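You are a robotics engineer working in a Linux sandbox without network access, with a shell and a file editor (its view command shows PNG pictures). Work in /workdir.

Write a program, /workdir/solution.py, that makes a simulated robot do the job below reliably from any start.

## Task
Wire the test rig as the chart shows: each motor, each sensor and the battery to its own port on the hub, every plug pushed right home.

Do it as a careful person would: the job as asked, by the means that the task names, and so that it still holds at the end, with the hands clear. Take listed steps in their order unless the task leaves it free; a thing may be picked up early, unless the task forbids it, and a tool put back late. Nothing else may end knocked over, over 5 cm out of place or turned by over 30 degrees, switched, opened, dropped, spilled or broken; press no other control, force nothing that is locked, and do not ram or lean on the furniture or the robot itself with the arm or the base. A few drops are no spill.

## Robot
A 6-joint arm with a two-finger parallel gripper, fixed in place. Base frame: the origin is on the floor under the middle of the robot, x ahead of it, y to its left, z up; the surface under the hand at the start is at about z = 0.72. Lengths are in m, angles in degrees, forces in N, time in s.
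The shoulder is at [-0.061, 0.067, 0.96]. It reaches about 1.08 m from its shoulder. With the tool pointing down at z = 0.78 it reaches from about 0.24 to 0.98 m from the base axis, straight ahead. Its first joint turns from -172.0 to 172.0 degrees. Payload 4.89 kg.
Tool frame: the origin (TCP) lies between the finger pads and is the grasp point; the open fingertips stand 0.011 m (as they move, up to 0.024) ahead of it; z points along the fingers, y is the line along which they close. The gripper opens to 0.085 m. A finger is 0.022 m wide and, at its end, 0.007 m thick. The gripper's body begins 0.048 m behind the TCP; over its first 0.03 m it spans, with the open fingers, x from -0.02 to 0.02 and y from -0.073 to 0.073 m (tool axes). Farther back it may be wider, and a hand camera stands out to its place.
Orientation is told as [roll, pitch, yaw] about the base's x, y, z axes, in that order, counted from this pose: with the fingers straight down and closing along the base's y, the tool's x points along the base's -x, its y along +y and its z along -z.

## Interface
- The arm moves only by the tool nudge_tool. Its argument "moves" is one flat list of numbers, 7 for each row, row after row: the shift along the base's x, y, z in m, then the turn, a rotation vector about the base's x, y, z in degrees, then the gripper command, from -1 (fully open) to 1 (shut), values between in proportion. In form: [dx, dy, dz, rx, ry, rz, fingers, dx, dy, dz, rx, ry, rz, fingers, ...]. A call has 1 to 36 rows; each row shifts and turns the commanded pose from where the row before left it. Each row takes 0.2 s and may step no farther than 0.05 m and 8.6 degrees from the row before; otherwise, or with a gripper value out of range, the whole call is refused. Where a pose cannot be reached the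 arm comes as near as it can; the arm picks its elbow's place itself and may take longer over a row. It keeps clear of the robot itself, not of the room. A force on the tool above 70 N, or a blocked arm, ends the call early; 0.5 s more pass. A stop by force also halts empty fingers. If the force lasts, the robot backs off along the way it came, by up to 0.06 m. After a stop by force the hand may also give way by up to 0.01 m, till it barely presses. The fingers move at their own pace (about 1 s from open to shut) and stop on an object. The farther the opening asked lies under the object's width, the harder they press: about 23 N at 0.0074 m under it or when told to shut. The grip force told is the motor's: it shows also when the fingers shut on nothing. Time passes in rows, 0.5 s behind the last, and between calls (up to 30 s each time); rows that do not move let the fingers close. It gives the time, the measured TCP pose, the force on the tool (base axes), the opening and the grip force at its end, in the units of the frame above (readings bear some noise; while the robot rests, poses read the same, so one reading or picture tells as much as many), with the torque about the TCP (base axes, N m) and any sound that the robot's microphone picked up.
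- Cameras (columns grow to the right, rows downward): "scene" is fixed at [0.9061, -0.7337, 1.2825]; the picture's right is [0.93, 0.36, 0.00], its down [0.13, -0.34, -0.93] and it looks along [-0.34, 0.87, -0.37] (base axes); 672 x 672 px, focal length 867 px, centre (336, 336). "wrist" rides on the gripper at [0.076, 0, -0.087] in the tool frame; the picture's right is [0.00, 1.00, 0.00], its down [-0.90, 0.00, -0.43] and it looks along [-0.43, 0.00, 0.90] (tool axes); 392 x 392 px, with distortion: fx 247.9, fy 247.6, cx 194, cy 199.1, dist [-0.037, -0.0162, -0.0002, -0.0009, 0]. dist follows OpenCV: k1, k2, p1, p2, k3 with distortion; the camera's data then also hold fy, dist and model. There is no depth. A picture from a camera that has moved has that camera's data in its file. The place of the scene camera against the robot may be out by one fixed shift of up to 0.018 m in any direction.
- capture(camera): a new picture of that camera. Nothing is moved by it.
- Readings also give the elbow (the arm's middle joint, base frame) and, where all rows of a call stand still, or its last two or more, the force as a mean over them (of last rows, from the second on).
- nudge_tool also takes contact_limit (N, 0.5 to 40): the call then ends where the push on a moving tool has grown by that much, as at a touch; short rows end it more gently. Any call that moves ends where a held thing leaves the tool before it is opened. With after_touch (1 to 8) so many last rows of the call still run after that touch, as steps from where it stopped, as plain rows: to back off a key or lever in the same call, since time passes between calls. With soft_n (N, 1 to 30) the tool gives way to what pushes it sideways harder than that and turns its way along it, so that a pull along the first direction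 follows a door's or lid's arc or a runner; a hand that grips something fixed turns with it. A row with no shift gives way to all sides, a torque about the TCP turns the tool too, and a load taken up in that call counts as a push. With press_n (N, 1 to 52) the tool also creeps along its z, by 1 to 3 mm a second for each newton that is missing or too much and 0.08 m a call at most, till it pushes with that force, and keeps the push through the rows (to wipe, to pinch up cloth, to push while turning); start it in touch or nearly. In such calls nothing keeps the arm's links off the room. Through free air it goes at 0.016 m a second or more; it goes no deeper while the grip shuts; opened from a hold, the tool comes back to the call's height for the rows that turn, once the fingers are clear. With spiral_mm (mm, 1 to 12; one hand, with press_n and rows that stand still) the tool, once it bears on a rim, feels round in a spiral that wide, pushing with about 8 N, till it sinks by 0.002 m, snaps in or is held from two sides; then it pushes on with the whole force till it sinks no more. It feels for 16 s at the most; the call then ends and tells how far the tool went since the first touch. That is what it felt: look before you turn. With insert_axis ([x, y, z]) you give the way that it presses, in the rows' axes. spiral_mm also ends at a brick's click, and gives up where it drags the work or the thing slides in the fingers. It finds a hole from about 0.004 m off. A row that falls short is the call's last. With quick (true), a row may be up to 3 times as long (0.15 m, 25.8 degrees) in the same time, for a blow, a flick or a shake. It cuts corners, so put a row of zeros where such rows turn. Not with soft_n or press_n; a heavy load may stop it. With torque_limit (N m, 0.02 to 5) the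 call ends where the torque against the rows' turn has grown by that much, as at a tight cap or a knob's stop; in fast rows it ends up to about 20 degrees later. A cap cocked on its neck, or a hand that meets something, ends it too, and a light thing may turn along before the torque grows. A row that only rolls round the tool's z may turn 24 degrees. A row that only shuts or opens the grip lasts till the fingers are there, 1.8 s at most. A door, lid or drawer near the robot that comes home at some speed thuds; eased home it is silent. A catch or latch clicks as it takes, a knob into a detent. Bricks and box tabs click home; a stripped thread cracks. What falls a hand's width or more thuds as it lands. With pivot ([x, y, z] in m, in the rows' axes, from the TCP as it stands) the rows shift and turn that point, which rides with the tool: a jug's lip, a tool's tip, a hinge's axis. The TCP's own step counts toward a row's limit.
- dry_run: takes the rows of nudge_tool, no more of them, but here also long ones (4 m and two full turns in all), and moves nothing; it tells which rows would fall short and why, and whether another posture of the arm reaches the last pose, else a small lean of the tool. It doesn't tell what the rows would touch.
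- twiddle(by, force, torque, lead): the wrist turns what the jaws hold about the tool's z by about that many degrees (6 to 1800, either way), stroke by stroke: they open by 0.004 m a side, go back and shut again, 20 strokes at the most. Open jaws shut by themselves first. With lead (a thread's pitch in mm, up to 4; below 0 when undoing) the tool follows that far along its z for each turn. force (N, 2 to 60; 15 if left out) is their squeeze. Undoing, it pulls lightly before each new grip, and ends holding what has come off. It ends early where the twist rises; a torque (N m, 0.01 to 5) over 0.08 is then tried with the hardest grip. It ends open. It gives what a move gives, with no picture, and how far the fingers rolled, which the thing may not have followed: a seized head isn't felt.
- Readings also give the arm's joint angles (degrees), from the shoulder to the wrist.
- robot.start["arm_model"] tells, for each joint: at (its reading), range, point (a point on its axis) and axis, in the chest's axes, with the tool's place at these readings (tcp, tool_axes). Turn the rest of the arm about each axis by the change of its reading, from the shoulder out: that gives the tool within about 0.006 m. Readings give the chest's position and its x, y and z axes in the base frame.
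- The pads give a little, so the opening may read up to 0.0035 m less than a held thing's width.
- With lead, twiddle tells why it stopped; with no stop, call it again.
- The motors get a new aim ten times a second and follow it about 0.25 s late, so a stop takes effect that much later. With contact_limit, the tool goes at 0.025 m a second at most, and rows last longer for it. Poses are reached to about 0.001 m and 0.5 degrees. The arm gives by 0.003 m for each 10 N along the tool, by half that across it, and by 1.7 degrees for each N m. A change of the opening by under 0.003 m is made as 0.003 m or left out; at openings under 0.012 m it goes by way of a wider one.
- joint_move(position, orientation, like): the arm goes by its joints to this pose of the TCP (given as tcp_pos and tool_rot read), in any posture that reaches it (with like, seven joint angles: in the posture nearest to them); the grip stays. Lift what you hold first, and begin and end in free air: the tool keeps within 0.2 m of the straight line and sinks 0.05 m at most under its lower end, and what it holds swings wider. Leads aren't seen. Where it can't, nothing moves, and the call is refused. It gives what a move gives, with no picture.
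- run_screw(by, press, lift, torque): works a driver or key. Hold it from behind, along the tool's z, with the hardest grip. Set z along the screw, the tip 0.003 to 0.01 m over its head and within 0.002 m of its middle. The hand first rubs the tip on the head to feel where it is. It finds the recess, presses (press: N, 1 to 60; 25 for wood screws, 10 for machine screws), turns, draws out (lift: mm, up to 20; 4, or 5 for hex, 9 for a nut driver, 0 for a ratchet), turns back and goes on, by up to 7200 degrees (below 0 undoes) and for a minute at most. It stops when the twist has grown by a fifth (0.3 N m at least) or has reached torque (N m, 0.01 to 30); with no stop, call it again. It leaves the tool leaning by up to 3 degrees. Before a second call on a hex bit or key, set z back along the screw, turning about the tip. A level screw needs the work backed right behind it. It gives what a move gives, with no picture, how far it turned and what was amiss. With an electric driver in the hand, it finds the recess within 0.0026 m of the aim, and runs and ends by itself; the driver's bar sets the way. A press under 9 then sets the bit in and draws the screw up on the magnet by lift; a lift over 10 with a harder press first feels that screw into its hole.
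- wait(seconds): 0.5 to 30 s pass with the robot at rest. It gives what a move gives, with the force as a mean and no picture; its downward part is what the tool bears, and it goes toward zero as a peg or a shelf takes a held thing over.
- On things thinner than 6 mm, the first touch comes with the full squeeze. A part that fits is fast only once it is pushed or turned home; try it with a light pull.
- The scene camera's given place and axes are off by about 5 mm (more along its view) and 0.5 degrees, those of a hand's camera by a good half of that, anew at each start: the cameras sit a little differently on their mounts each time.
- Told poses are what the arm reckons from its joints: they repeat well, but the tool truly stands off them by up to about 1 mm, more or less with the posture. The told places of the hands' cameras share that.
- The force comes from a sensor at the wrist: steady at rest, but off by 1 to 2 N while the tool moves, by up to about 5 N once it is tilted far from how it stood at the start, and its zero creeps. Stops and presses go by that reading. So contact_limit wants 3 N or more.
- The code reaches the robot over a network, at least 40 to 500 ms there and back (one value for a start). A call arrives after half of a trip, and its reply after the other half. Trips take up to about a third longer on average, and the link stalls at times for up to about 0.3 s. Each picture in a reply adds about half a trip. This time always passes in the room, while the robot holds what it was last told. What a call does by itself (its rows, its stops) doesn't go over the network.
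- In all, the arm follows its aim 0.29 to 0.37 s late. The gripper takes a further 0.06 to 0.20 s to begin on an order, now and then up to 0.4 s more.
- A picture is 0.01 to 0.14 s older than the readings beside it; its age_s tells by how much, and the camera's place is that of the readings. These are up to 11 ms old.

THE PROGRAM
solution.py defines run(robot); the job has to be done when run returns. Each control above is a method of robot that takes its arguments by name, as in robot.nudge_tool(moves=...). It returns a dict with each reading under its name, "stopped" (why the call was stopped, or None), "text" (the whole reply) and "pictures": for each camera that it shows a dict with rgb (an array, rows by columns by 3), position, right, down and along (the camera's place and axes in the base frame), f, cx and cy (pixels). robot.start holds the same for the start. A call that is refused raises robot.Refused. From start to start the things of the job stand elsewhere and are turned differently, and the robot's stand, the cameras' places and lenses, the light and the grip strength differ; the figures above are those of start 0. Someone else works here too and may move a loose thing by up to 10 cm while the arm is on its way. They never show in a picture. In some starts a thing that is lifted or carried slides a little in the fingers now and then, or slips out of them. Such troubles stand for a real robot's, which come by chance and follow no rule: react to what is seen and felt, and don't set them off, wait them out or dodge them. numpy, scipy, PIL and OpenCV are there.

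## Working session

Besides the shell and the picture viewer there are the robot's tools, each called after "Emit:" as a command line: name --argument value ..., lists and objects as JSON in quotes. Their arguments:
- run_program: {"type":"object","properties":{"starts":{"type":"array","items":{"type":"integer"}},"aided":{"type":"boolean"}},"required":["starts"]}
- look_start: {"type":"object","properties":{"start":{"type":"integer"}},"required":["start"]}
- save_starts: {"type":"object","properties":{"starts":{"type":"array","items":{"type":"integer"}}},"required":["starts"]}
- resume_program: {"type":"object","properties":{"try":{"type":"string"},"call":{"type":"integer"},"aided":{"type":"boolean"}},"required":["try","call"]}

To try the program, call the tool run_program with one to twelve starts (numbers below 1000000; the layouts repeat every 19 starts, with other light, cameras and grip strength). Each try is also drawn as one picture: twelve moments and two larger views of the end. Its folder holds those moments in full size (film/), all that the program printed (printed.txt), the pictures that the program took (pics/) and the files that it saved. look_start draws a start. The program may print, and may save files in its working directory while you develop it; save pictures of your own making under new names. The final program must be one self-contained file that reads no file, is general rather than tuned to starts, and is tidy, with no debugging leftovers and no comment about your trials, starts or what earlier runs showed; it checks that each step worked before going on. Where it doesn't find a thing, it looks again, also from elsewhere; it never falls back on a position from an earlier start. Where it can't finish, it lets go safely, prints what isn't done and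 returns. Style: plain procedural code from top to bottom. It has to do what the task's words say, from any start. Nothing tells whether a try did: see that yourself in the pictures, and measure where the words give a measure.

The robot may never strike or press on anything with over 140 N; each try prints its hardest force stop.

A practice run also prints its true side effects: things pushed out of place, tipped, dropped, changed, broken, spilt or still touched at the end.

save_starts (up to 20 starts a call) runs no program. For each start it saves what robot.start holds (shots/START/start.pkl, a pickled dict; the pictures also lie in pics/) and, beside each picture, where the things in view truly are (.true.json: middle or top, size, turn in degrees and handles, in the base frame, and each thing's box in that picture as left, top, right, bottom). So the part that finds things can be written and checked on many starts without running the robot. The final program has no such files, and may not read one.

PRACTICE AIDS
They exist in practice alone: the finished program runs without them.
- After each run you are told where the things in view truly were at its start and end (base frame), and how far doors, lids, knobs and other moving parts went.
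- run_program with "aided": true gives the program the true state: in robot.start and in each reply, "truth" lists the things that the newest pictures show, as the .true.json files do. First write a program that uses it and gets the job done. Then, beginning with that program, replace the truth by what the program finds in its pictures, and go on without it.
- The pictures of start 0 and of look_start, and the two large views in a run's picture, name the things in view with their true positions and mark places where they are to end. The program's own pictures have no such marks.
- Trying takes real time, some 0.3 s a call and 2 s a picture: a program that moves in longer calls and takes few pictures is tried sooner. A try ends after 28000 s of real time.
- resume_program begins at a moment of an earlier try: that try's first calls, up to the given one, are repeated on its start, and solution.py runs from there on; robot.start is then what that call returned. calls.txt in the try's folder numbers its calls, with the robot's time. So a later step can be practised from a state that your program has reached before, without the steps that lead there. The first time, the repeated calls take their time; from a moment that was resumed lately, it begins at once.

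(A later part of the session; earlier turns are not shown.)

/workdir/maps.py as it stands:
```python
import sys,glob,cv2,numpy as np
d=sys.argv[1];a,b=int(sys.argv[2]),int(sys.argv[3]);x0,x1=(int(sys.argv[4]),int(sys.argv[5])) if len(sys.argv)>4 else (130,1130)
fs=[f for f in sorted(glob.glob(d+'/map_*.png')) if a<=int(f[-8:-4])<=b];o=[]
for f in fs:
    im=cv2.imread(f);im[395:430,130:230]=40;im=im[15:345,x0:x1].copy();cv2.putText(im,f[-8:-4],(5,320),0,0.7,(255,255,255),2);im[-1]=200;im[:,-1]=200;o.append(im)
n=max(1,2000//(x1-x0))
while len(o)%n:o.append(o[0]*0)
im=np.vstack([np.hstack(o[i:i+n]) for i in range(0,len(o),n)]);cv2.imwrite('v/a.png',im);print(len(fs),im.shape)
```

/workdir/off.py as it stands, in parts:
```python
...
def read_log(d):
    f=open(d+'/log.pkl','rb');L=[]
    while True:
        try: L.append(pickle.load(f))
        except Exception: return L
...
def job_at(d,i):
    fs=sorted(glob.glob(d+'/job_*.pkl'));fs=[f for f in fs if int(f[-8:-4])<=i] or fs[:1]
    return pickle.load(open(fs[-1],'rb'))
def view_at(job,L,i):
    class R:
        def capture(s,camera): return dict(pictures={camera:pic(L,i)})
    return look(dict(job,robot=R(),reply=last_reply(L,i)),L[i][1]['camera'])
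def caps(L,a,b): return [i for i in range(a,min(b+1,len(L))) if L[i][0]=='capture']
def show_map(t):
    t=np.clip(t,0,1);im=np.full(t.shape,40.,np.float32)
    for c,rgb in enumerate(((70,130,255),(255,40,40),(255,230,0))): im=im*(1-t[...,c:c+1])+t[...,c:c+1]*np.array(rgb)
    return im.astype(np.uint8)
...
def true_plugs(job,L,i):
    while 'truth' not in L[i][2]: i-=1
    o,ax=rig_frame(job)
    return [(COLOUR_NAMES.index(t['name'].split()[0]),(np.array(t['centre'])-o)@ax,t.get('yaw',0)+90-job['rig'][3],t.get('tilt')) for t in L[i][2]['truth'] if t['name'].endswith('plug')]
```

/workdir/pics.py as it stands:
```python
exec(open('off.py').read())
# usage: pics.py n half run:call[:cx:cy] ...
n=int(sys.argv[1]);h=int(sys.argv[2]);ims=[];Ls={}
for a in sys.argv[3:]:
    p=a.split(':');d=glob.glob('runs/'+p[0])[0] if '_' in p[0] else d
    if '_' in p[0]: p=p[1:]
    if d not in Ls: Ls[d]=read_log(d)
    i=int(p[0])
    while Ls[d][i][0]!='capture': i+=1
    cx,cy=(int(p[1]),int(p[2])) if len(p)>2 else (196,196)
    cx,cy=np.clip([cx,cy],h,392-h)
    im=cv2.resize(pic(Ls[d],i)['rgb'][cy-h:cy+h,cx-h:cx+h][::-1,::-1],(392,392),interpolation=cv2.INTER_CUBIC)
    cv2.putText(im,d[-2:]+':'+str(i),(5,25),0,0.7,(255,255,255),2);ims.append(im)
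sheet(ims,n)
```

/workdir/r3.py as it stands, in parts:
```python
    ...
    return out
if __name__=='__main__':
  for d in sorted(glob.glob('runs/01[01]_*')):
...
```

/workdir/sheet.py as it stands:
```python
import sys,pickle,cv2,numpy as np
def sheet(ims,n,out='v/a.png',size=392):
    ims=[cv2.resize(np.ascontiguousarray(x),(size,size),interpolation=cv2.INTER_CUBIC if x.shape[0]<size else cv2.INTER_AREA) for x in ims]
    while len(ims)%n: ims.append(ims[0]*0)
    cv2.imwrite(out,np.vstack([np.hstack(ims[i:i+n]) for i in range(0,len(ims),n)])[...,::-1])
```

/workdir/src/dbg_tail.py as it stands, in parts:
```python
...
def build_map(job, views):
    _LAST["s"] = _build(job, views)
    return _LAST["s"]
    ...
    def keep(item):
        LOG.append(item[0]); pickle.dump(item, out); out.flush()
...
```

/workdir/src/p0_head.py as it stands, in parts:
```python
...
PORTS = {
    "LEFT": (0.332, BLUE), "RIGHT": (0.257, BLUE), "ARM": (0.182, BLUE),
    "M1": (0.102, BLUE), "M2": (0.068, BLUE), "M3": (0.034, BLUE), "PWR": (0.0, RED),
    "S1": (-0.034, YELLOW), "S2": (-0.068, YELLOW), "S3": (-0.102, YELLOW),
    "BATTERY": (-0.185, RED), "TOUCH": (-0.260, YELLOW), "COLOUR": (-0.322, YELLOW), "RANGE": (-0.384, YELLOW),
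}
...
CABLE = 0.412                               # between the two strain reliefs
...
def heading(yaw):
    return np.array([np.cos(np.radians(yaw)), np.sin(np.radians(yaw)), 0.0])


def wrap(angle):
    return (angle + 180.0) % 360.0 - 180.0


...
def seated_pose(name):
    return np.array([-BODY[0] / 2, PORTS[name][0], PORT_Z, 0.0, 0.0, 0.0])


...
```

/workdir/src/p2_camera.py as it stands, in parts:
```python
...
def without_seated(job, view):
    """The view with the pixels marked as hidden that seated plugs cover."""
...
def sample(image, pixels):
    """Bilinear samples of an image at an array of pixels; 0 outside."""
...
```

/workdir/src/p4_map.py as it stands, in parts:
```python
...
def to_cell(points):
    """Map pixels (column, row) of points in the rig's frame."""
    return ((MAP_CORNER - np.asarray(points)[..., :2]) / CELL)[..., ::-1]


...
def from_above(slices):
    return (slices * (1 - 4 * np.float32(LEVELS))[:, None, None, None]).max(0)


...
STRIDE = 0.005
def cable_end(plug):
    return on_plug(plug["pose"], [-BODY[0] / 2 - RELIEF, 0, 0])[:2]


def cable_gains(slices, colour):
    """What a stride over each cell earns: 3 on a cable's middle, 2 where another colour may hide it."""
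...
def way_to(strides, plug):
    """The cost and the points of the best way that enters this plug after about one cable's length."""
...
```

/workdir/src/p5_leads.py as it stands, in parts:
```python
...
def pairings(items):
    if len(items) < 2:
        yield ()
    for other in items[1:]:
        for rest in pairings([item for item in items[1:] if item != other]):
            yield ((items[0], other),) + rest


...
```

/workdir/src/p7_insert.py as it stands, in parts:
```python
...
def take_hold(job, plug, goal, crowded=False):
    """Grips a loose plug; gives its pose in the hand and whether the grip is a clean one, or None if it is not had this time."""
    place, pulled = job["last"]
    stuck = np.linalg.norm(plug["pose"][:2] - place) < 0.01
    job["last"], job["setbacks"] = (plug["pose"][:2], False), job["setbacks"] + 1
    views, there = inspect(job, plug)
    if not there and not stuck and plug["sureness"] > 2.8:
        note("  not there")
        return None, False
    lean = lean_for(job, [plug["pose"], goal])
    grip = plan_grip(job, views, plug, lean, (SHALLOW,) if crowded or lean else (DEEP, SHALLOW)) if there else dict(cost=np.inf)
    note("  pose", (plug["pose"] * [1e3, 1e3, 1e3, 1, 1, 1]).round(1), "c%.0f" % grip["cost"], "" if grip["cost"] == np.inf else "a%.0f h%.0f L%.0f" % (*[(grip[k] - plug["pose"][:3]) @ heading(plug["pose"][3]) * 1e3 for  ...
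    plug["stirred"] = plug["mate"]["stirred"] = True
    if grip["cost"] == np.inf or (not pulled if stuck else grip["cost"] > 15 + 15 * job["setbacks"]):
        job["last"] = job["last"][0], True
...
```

View /workdir/v/a.png

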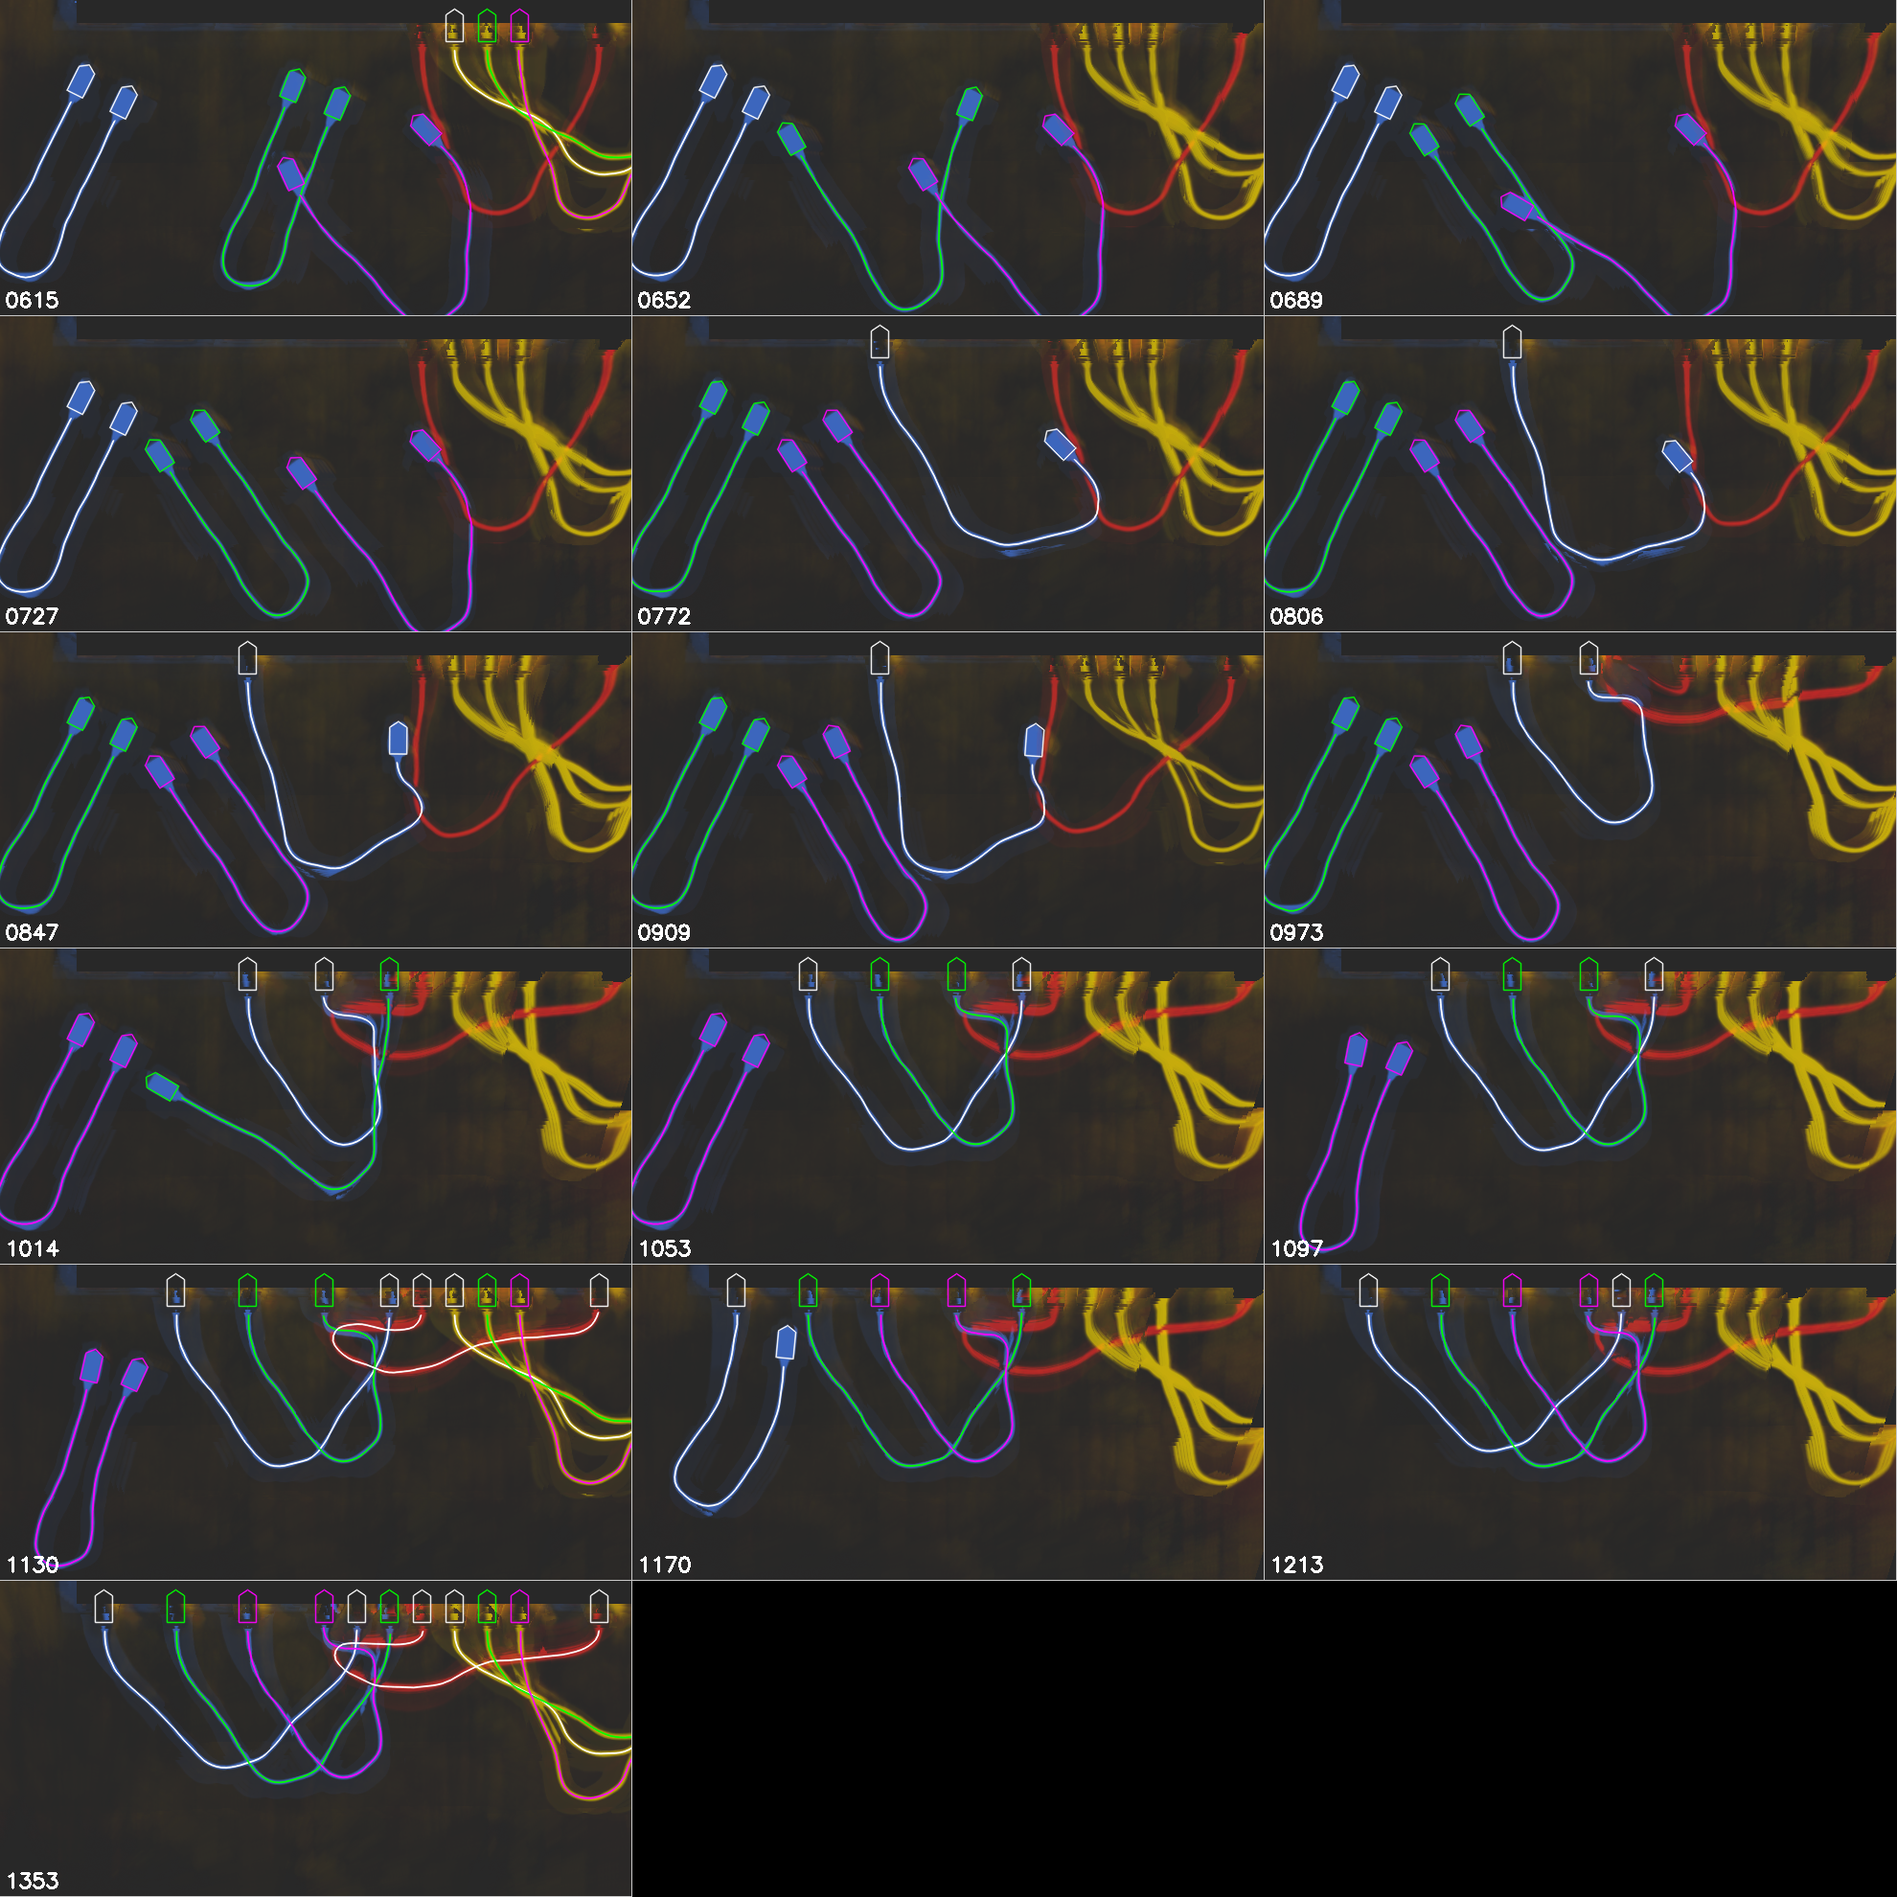

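```bash
cd /workdir; python3 maps.py runs/011_start8 0 600 360 1020
```

```text
13 (1650, 1980, 3)
```

View /workdir/v/a.png

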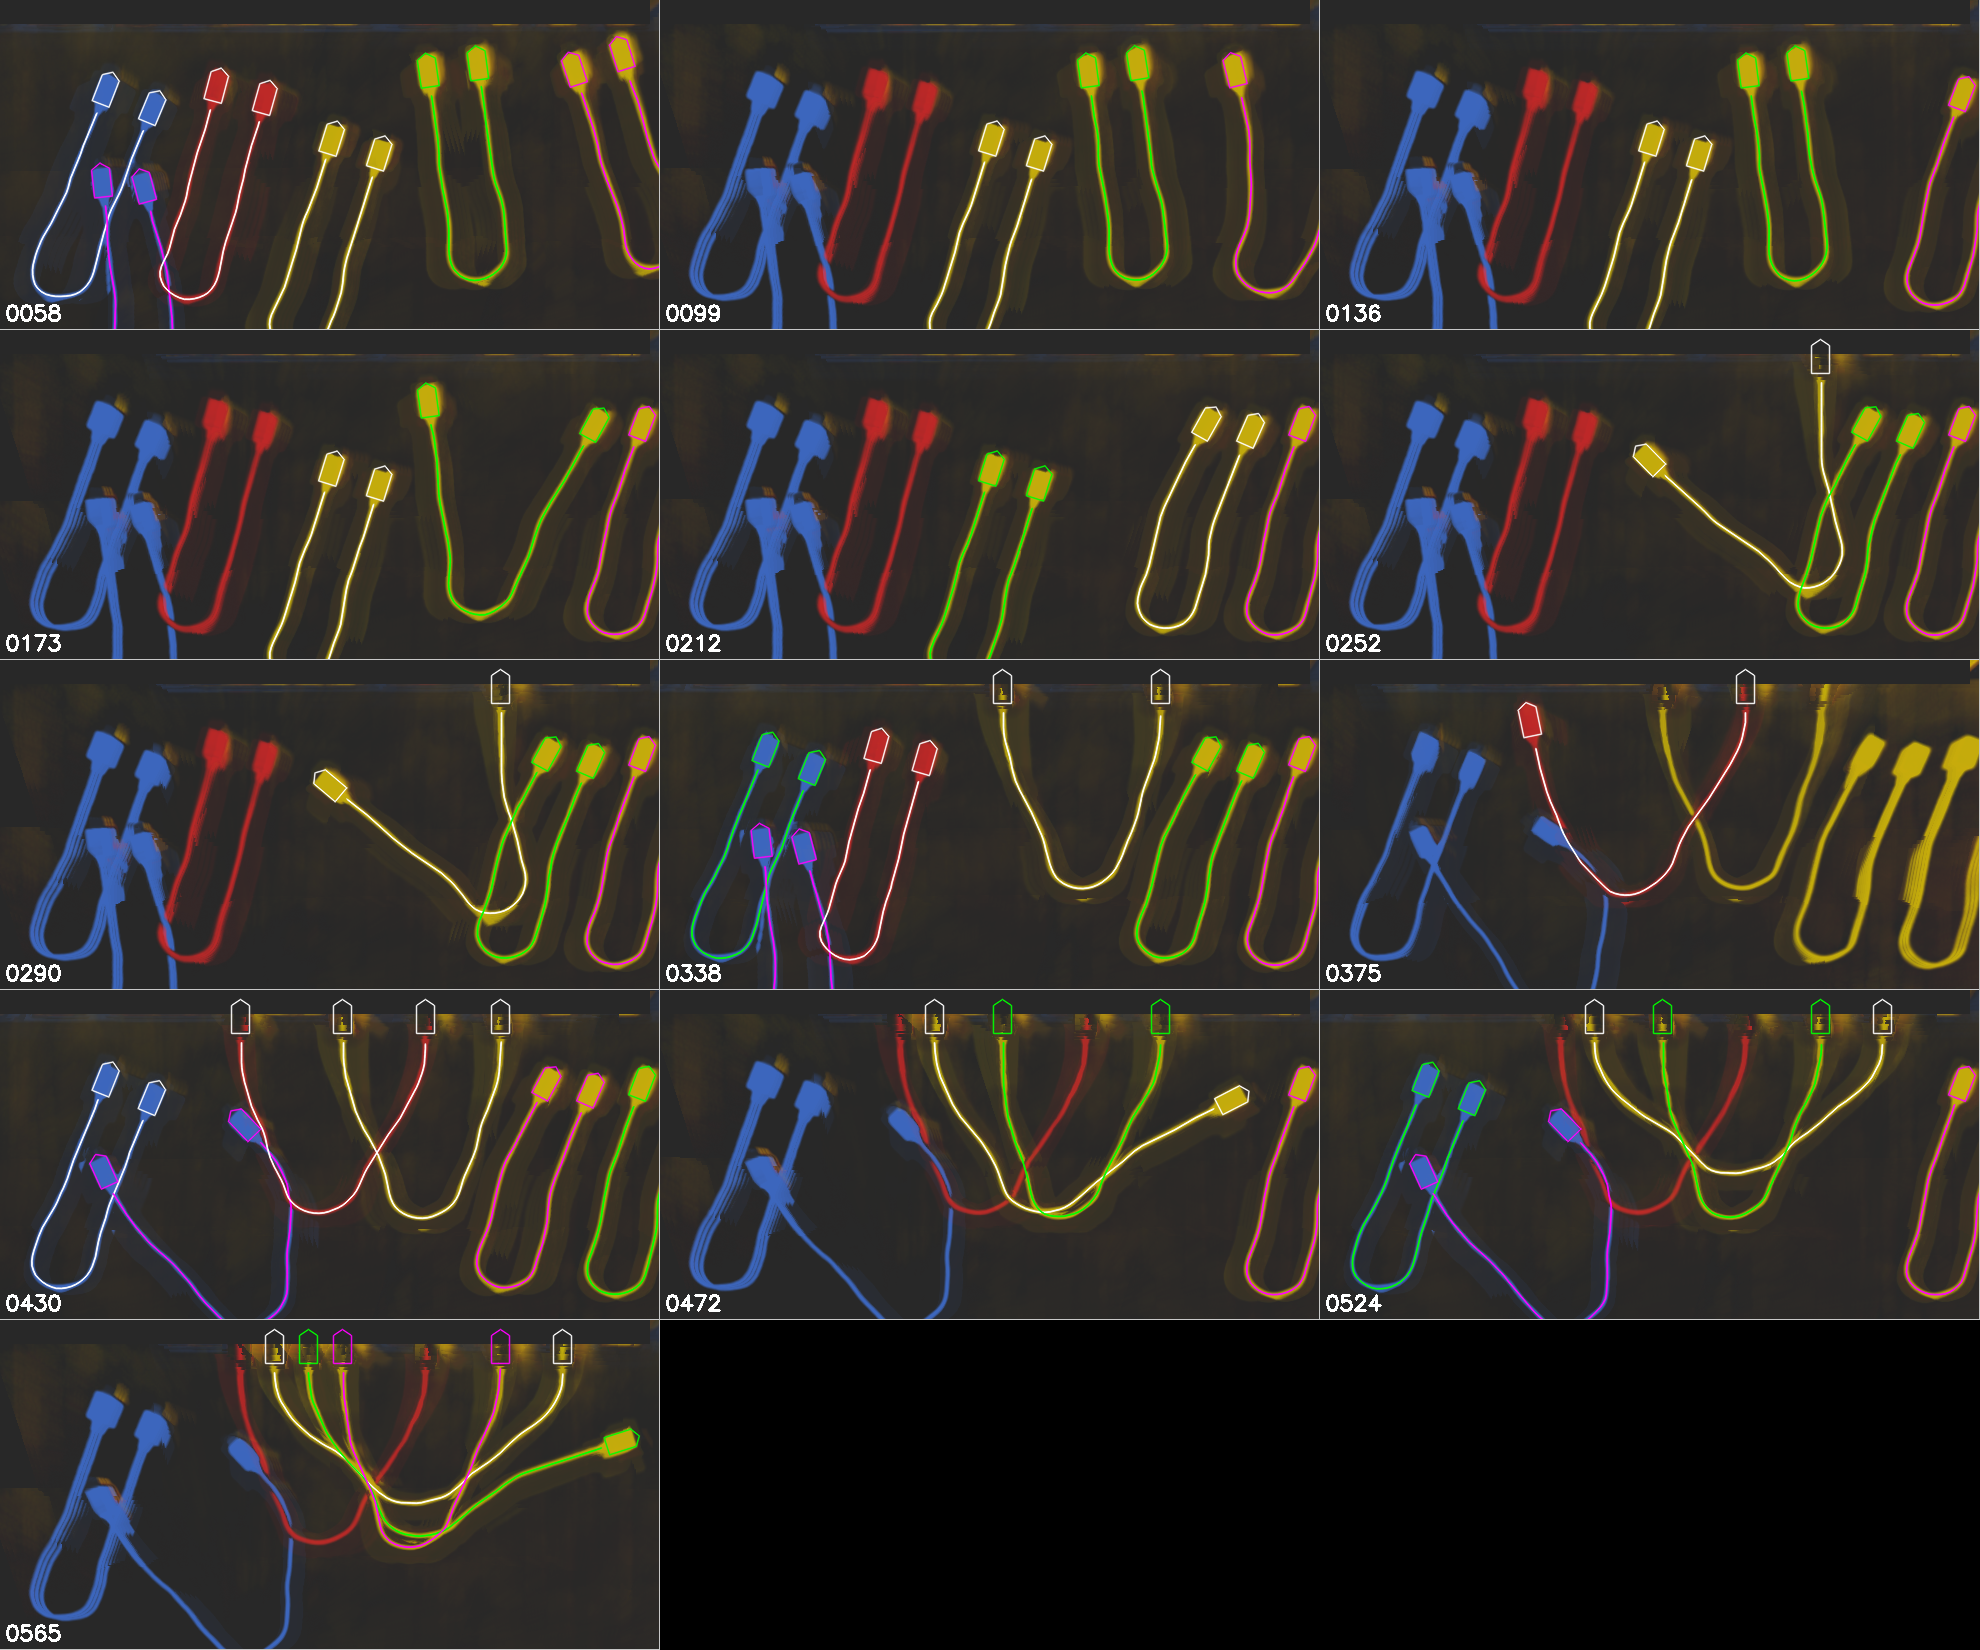

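```bash
cd /workdir; cat > fin.py <<'E'
exec(open('off.py').read())
for d in sys.argv[1:]:
    L=read_log(d);job=job_at(d,len(L));T=true_plugs(job,L,len(L)-1);o=''
    for c,p,yaw,tilt in T:
        n=min(PORTS,key=lambda n:abs(PORTS[n][0]-p[1]));e=(p-seated_pose(n)[:3])*1e3
        o+=' %s(%.1f %.1f %.1f %.0f %s)'%(n,*e,wrap(yaw),tilt)
    print(d[5:],o)
E
python3 fin.py runs/011_start{8,4,9,13,17}; python3 - <<'E'
exec(open('/workdir/off.py').read())
L=read_log('/workdir/runs/011_start8')
i=len(L)-1
while 'truth' not in L[i][2]: i-=1
for t in L[i][2]['truth']: print(t)
E
```

```text
011_start8  LEFT(1.6 0.4 0.5 -0 90) M2(2.2 0.6 0.5 -0 90) ARM(2.3 -0.3 0.5 -0 90) M1(2.3 0.6 0.5 -0 90) RIGHT(1.6 0.4 0.5 -0 90) M3(2.2 0.7 0.5 -0 90) PWR(0.1 0.0 -0.5 2 92) BATTERY(0.1 1.2 -0.5 -0 93) S3(0.1 0.2 0.5 -0 90) TOUCH(0.0 -0.2 0.5 -0 90)
011_start4  LEFT(2.2 0.0 -0.1 0 91) M2(2.4 -0.4 -0.1 0 90) RIGHT(2.3 0.1 -0.1 0 90) M3(2.4 -0.4 -0.1 0 90) ARM(2.3 0.1 -0.1 0 90) M1(3.1 0.2 -0.1 0 90) PWR(1.0 -0.3 -0.1 1 90) BATTERY(1.1 -0.6 -0.1 0 90) S3(1.1 -0.1 -0.1 0 90) TOUCH(1.2 -0.5 -0.1 0 90)
011_start9  LEFT(1.7 0.0 -0.5 0 90) M2(1.9 1.0 -0.5 0 90) RIGHT(1.8 0.1 -0.5 0 90) M3(1.2 0.3 -0.5 0 90) ARM(1.8 0.1 -0.5 0 90) M1(1.1 0.2 -0.5 0 90) PWR(-0.2 0.4 -0.5 0 90) BATTERY(-0.1 0.1 -0.5 0 90) S1(-0.2 0.5 -0.5 0 90) COLOUR(-0.1 -0.0 -0.5 0 90)
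011_start13  LEFT(1.2 1.2 -1.5 0 90) M2(1.4 0.7 -1.5 0 90) RIGHT(1.3 1.2 -1.5 0 90) M3(1.5 0.8 -1.5 0 90) ARM(1.3 1.3 -1.5 0 90) M1(1.4 0.7 -1.5 0 90) PWR(0.1 0.8 -1.5 1 90) BATTERY(-0.5 1.3 -1.5 0 90) S3(0.2 1.0 -1.5 0 90) TOUCH(-0.4 1.3 -1.5 0 90)
011_start17  LEFT(2.2 0.2 -2.0 -0 90) M2(2.0 -0.2 -2.0 -0 91) RIGHT(2.1 0.3 -2.0 -0 90) M3(2.0 -0.2 -2.0 -0 90) ARM(2.1 0.3 -2.0 -0 90) M1(2.0 -0.3 -2.0 -0 90) PWR(-0.1 0.6 -2.0 -0 90) BATTERY(-0.3 0.3 -2.0 -0 90) S3(0.5 0.1 -2.0 -0 90) TOUCH(-0.3 0.4 -2.0 -0 90)
{'name': 'blue lead', 'centre': [0.444, 0.613, 0.737], 'corners': [[0.436, 0.553, 0.729], [0.595, 0.577, 0.752], [0.408, 0.764, 0.752], [0.384, 0.705, 0.74]], 'top_z': 0.752}
{'name': 'blue plug', 'centre': [0.424, 0.78, 0.752], 'size': [0.018, 0.015, 0.05], 'yaw': -45.0, 'tilt': 90, 'foot_top_z': [0.744, 0.76]}
{'name': 'blue plug', 'centre': [0.611, 0.594, 0.752], 'size': [0.018, 0.015, 0.05], 'yaw': -45.0, 'tilt': 90, 'foot_top_z': [0.744, 0.76]}
{'name': 'blue lead', 'centre': [0.517, 0.546, 0.733], 'corners': [[0.512, 0.469, 0.722], [0.587, 0.548, 0.738], [0.514, 0.658, 0.752], [0.467, 0.499, 0.723]], 'top_z': 0.752}
{'name': 'blue plug', 'centre': [0.531, 0.674, 0.752], 'size': [0.018, 0.015, 0.05], 'yaw': -45.0, 'tilt': 90, 'foot_top_z': [0.744, 0.76]}
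{'name': 'blue plug', 'centre': [0.587, 0.618, 0.752], 'size': [0.018, 0.015, 0.05], 'yaw': -45.0, 'tilt': 90, 'foot_top_z': [0.744, 0.76]}
{'name': 'blue lead', 'centre': [0.478, 0.569, 0.736], 'corners': [[0.464, 0.504, 0.727], [0.619, 0.553, 0.752], [0.461, 0.711, 0.752], [0.415, 0.546, 0.722]], 'top_z': 0.752}
{'name': 'blue plug', 'centre': [0.477, 0.727, 0.752], 'size': [0.018, 0.015, 0.05], 'yaw': -45.0, 'tilt': 90, 'foot_top_z': [0.744, 0.76]}
{'name': 'blue plug', 'centre': [0.635, 0.57, 0.752], 'size': [0.018, 0.015, 0.05], 'yaw': -45.0, 'tilt': 90, 'foot_top_z': [0.744, 0.76]}
{'name': 'red lead', 'centre': [0.637, 0.49, 0.742], 'corners': [[0.765, 0.394, 0.75], [0.773, 0.398, 0.75], [0.567, 0.581, 0.742], [0.556, 0.558, 0.735]], 'top_z': 0.752}
{'name': 'red plug', 'centre': [0.658, 0.544, 0.751], 'size': [0.018, 0.015, 0.046], 'yaw': -43.0, 'tilt': 92, 'foot_top_z': [0.742, 0.76]}
{'name': 'red plug', 'centre': [0.788, 0.414, 0.751], 'size': [0.018, 0.015, 0.046], 'yaw': -45.0, 'tilt': 93, 'foot_top_z': [0.743, 0.76]}
{'name': 'yellow lead', 'centre': [0.703, 0.335, 0.732], 'corners': [[0.673, 0.269, 0.722], [0.827, 0.346, 0.752], [0.715, 0.457, 0.752], [0.631, 0.305, 0.722]], 'top_z': 0.752}
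{'name': 'yellow plug', 'centre': [0.73, 0.472, 0.752], 'size': [0.018, 0.015, 0.046], 'yaw': -45.0, 'tilt': 90, 'foot_top_z': [0.744, 0.76]}
{'name': 'yellow plug', 'centre': [0.842, 0.36, 0.752], 'size': [0.018, 0.015, 0.046], 'yaw': -45.0, 'tilt': 90, 'foot_top_z': [0.744, 0.76]}
{'name': 'yellow lead', 'centre': [0.722, 0.348, 0.739], 'corners': [[0.816, 0.279, 0.743], [0.871, 0.302, 0.752], [0.667, 0.505, 0.752], [0.654, 0.481, 0.749]], 'top_z': 0.752}
```

```bash
cd /workdir; grep -n "offset" runs/011_start8/notes.txt | tail -8; grep -h offset runs/011_*/notes.txt | awk '{print $3}' | sort -n | awk '{a[NR]=$1} END{print NR; for(i=1;i<=8;i++) printf "%s ",a[i]; print ""; for(i=NR-8;i<=NR;i++) printf "%s ",a[i]; print ""}'; python3 pics.py 4 100 $(grep offset runs/011_start8/notes.txt | tail -4 | sed 's/\[\([0-9]*\)\].*/011_start8:\1:196:210/')
```

```text
75:[582]   offset -0.0
97:[747]   offset 1.0
119:[929]   offset 7.0
130:[991]   offset 0.2
136:[1031]   offset 1.0
142:[1071]   offset -6.0
152:[1147]   offset 0.5
158:[1188]   offset -6.5
137
-6.5 -6.0 -1.8 -1.0 -1.0 -1.0 -0.8 -0.8 
1.0 1.0 1.0 1.2 1.2 1.5 1.5 1.7 7.0 
```

View /workdir/v/a.png

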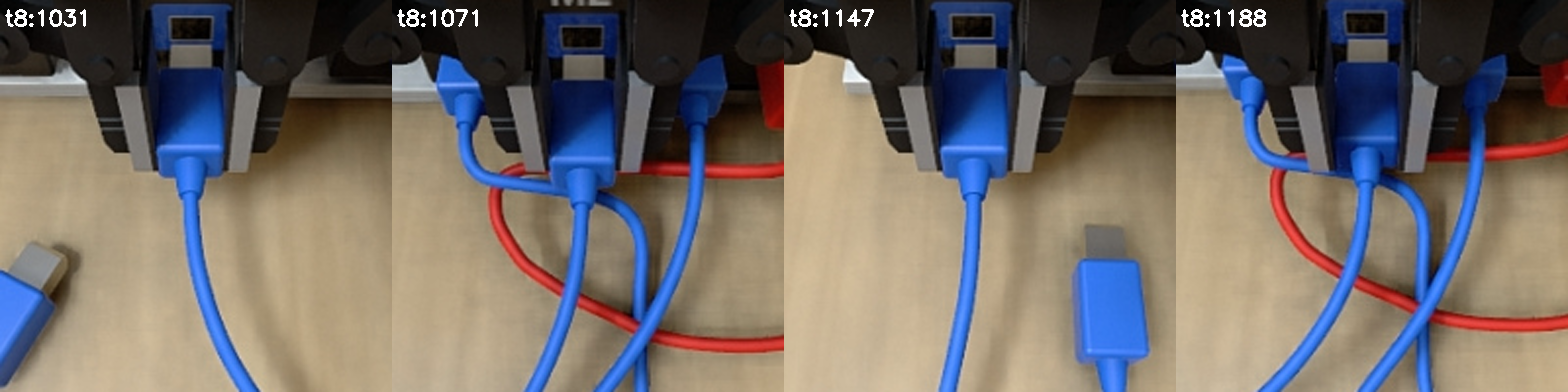

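```bash
cd /workdir; cp -r src src_old4; mkdir -p cache/tr; cat > tr_make.py <<'E'
exec(open('off.py').read())
import re
for d in sys.argv[1:]:
    L=read_log(d);S={}
    for l in open(d+'/notes.txt'):
        m=re.match(r'\[(\d+)\] survey (\d+) +s\d+ (.*)',l)
        if m: S[int(m[1])]=(int(m[2]),['BRY'.index(c) for c in re.findall(r'([BRY])\[',m[3])])
    last={}
    for b,(n,cols) in S.items():
        job=job_at(d,b);I=caps(L,0,b)[-n:];keep=[]
        for c in cols:
            if c==RED: continue
            key=np.array(sorted(tuple(p['pose'][:2]) for p in job['plugs'][c] if p['pose'] is not None))
            if c in last and last[c].shape==key.shape and np.abs(last[c]-key).max()<0.004 and b!=max(S): continue
            last[c]=key;keep.append(c)
        if not keep: continue
        views=[without_seated(job,view_at(job,L,i)) for i in I];sl=build_map(job,views);ab=from_above(sl)
        T=true_plugs(job,L,b)
        pickle.dump(dict(above=(ab*255).astype(np.uint8),cols=keep,plugs={c:[(p['pose'],p['port'],p.get('sureness',9)) for p in job['plugs'][c]] for c in keep},
            odds={c:job['odds'][c] for c in keep},T=T),open('cache/tr/%s_%04d.pkl'%(d[5:],b),'wb'))
E
(python3 tr_make.py runs/011_start{4,8,9,10,13} > /tmp/a.log 2>&1 &) ; time python3 tr_make.py runs/011_start{14,15,16,17} runs/010_start{1,5}; ls cache/tr | wc -l; cat /tmp/a.log
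```

```text
303
real	7m43.785s
user	4m48.360s
sys	2m39.646s
```

```bash
cd /workdir; cat > tr_eval.py <<'E'
exec(open('off.py').read())
def follow2(gains, plug, length, A, B, beam=35, most=1200):
    bends = np.radians(np.arange(-28, 29, 4.0))
    places = cable_end(plug) + np.outer([-0.001, 0, 0.001], heading(plug["pose"][3] + 90)[:2])
    angles, totals, bent = np.full(3, np.radians(plug["pose"][3] + 180)), np.zeros(3), np.zeros(3)
    strides = [(places, angles, totals, np.zeros(3, int))]
    for _ in range(int(length / STRIDE)):
        parent = np.repeat(np.arange(len(places)), len(bends))
        angles = (angles[:, None] + bends).ravel()
        stride = STRIDE * np.column_stack([np.cos(angles), np.sin(angles)])
        places = places[parent] + stride
        cost = 3.0 - (sample(gains, to_cell(places)) + sample(gains, to_cell(places - stride / 2))) / 2
        totals = (totals[:, None] + (bends / np.radians(A)) ** 2 + ((bends - bent[:, None]) / np.radians(B)) ** 2).ravel() + cost
        order = np.flatnonzero(totals < totals.min() + beam)
        order = order[np.argsort(totals[order])]
        cells = np.round(np.column_stack([places[order] / 0.002, np.degrees(angles[order]) / 8])).astype(np.int64)
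        keep = order[np.sort(np.unique(cells @ [1 << 24, 1 << 12, 1], return_index=True)[1])[:most]]
        places, angles, totals, bent = places[keep], angles[keep], totals[keep], bends[keep % len(bends)]
        strides.append((places, angles, totals, parent[keep]))
    return strides
def cases():
    for f in sorted(glob.glob('cache/tr/*.pkl')):
        D=pickle.load(open(f,'rb'))
        for c in D['cols']:
            P=[dict(pose=p,port=port,colour=c) for p,port,s in D['plugs'][c]]
            if any(p['pose'] is None for p in P) or min(s for _,_,s in D['plugs'][c])<2.5: continue
            T=[t for t in D['T'] if t[0]==c];idx=[]
            for t in T:
                dd=[np.linalg.norm(p['pose'][:2]-t[1][:2]) for p in P];idx.append(int(np.argmin(dd)) if min(dd)<0.015 else None)
            if None in idx or len(set(idx))<len(idx) or len(idx)%2: continue
            known=[tuple(sorted(idx[k:k+2])) for k in range(0,len(idx),2)]
            ok=[pr for pr in D['odds'][c] if all(k in pr for k in known)]
            yield f[9:-4],c,D,P,min(ok,key=D['odds'][c].get)
def trace_all(D,c,P,fol):
    gains=cable_gains((D['above'].astype(np.float32)/255/0.992)[None].repeat(6,0),c);tr={}
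    for i in range(5):
        s=fol(gains,P[i],CABLE+0.04);tr.update({(i,j):way_to(s,P[j]) for j in range(i+1,6)})
    return tr,gains
if __name__=='__main__':
    A,B=float(sys.argv[1]),float(sys.argv[2]);only=pickle.load(open(sys.argv[3],'rb')) if len(sys.argv)>3 else None;out={}
    for name,c,D,P,true in cases():
        if only is not None and (name,c) not in only: continue
        tr,_=trace_all(D,c,P,lambda g,p,l:follow2(g,p,l,A,B));out[name,c]=(true,tr)
    pickle.dump(out,open('cache/ev_%g_%g.pkl'%(A,B),'wb'))
E
time (python3 tr_eval.py 16 1000 & python3 tr_eval.py 30 14; wait)
cat > tr_show.py <<'E'
exec(open('off.py').read())
R={a:pickle.load(open('cache/ev_%s.pkl'%a,'rb')) for a in sys.argv[1:]}
def marg(true,tr,cap=60):
    C={pr:sum(min(tr[p][0],cap) for p in pr) for pr in pairings(list(range(6)))}
    return min(v for k,v in C.items() if k!=true)-C[true],max(tr[p][0] for p in true)
K=[k for k in list(R.values())[0] if all(k in r for r in R.values())]
M={a:np.array([marg(*r[k]) for k in K]) for a,r in R.items()}
for a,m in M.items(): print(a,len(m),'margin pct',np.percentile(m[:,0],[1,3,10,25,50]).round(),'<-8:',(m[:,0]<-8).sum(),'<0:',(m[:,0]<0).sum(),'<8:',(m[:,0]<8).sum(),'worst trace',np.percentile(m[:,1],[50,75,90,97]).round())
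for i,k in enumerate(K):
    if min(m[i,0] for m in M.values())<-4: print(k,*[m[i].round() for m in M.values()])
E
python3 tr_show.py 16_1000 30_14
```

```text
Still running in the background as job /tmp/bash_jobs.1000/2783aebd0f41 (pid 4796).
```

```bash
cd /workdir; ps aux | grep tr_eval | head; ls cache/*.pkl; cat /tmp/bash_jobs.1000/2783aebd0f41/std*
```

```text
agent     5128  0.0  0.0   4320  2672 ?        S    14:39   0:00 grep tr_evalls: cannot access 'cache/*.pkl': No such file or directory
```

```bash
cat /tmp/bash_jobs.1000/2783aebd0f41/std*
```

```text
real	25m38.174s
user	38m0.255s
sys	10m29.820s
16_1000 325 margin pct [-26. -12.   2.   6.  15.] <-8: 11 <0: 18 <8: 118 worst trace [  13.   19.  786. 1299.]
30_14 325 margin pct [-29. -17.   1.   5.  13.] <-8: 12 <0: 21 <8: 123 worst trace [  11.   14.  132. 1073.]
('010_start5_0222', 0) [-6. 26.] [-0. 14.]
('010_start5_0510', 0) [ -7. 263.] [-6. 54.]
('010_start5_1786', 0) [-14.  47.] [-11.  40.]
('011_start10_1175', 0) [-1. 40.] [-5. 32.]
('011_start10_1205', 0) [-22. 223.] [-32. 235.]
('011_start10_1241', 0) [   8. 1290.] [-18. 268.]
('011_start10_1372', 0) [   8. 1323.] [-21. 245.]
('011_start16_1019', 0) [-24. 693.] [ 9. 28.]
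('011_start16_1060', 0) [-24. 727.] [10. 21.]
('011_start16_1104', 0) [-26. 253.] [ 5. 18.]
('011_start16_1386', 0) [-25. 800.] [-31. 900.]
('011_start16_1733', 0) [-24. 794.] [-27. 831.]
('011_start16_2073', 0) [-27. 846.] [-30. 845.]
('011_start16_2219', 0) [-27. 774.] [-28. 845.]
('011_start16_2429', 0) [-31. 378.] [5. 9.]
('011_start17_1003', 0) [ -4. 816.] [-20. 214.]
('011_start17_1042', 0) [  6. 772.] [ -16. 1021.]
('011_start17_1176', 0) [-11. 695.] [-18. 894.]
('011_start9_0532', 2) [11. 21.] [-29. 703.]
```

```bash
cd /workdir; cat > tr_view.py <<'E'
exec(open('off.py').read())
R=pickle.load(open('cache/ev_%s.pkl'%sys.argv[1],'rb'))
K=[k for k,(true,tr) in R.items() if max(tr[p][0] for p in true)>60];print(len(K),[k[0][1:].replace('_start','/') for k in K])
seen=set();ims=[]
for k in K:
    true,tr=R[k];key=(k[0][:-5],k[1],int(k[0][-4:])//400)
    if key in seen: continue
    seen.add(key);D=pickle.load(open('cache/tr/%s.pkl'%k[0],'rb'));im=show_map(D['above']/255*0.8)
    for p in true:
        if tr[p][0]>60:
            cv2.polylines(im,[(to_cell(tr[p][1])*16).astype(np.int32)],False,(255,255,255),1,cv2.LINE_AA,4)
            for i in p: cv2.circle(im,to_cell(D['plugs'][k[1]][i][0]).astype(int).tolist(),9,(0,255,0),2)
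    x0=120 if k[1]==0 else 600;im=im[10:410,x0:x0+500].copy();cv2.putText(im,k[0],(5,390),0,0.6,(255,255,255),1);ims.append(im)
print(len(ims));sheet(ims[:16],4)
E
python3 tr_view.py 30_14
```

```text
36 ['10/5_0933', '10/5_1075', '10/5_1118', '10/5_1153', '10/5_1192', '10/5_1230', '10/5_1302', '10/5_1367', '10/5_1403', '10/5_1441', '10/5_1479', '10/5_1516', '10/5_1553', '10/5_1590', '10/5_1625', '10/5_1662', '10/5_1786', '11/10_0058', '11/10_0609', '11/10_0646', '11/10_0683', '11/10_0887', '11/10_1133', '11/10_1205', '11/10_1241', '11/10_1372', '11/13_1089', '11/16_1386', '11/16_1733', '11/16_2073', '11/16_2219', '11/17_0957', '11/17_1003', '11/17_1042', '11/17_1176', '11/9_0532']
13
```

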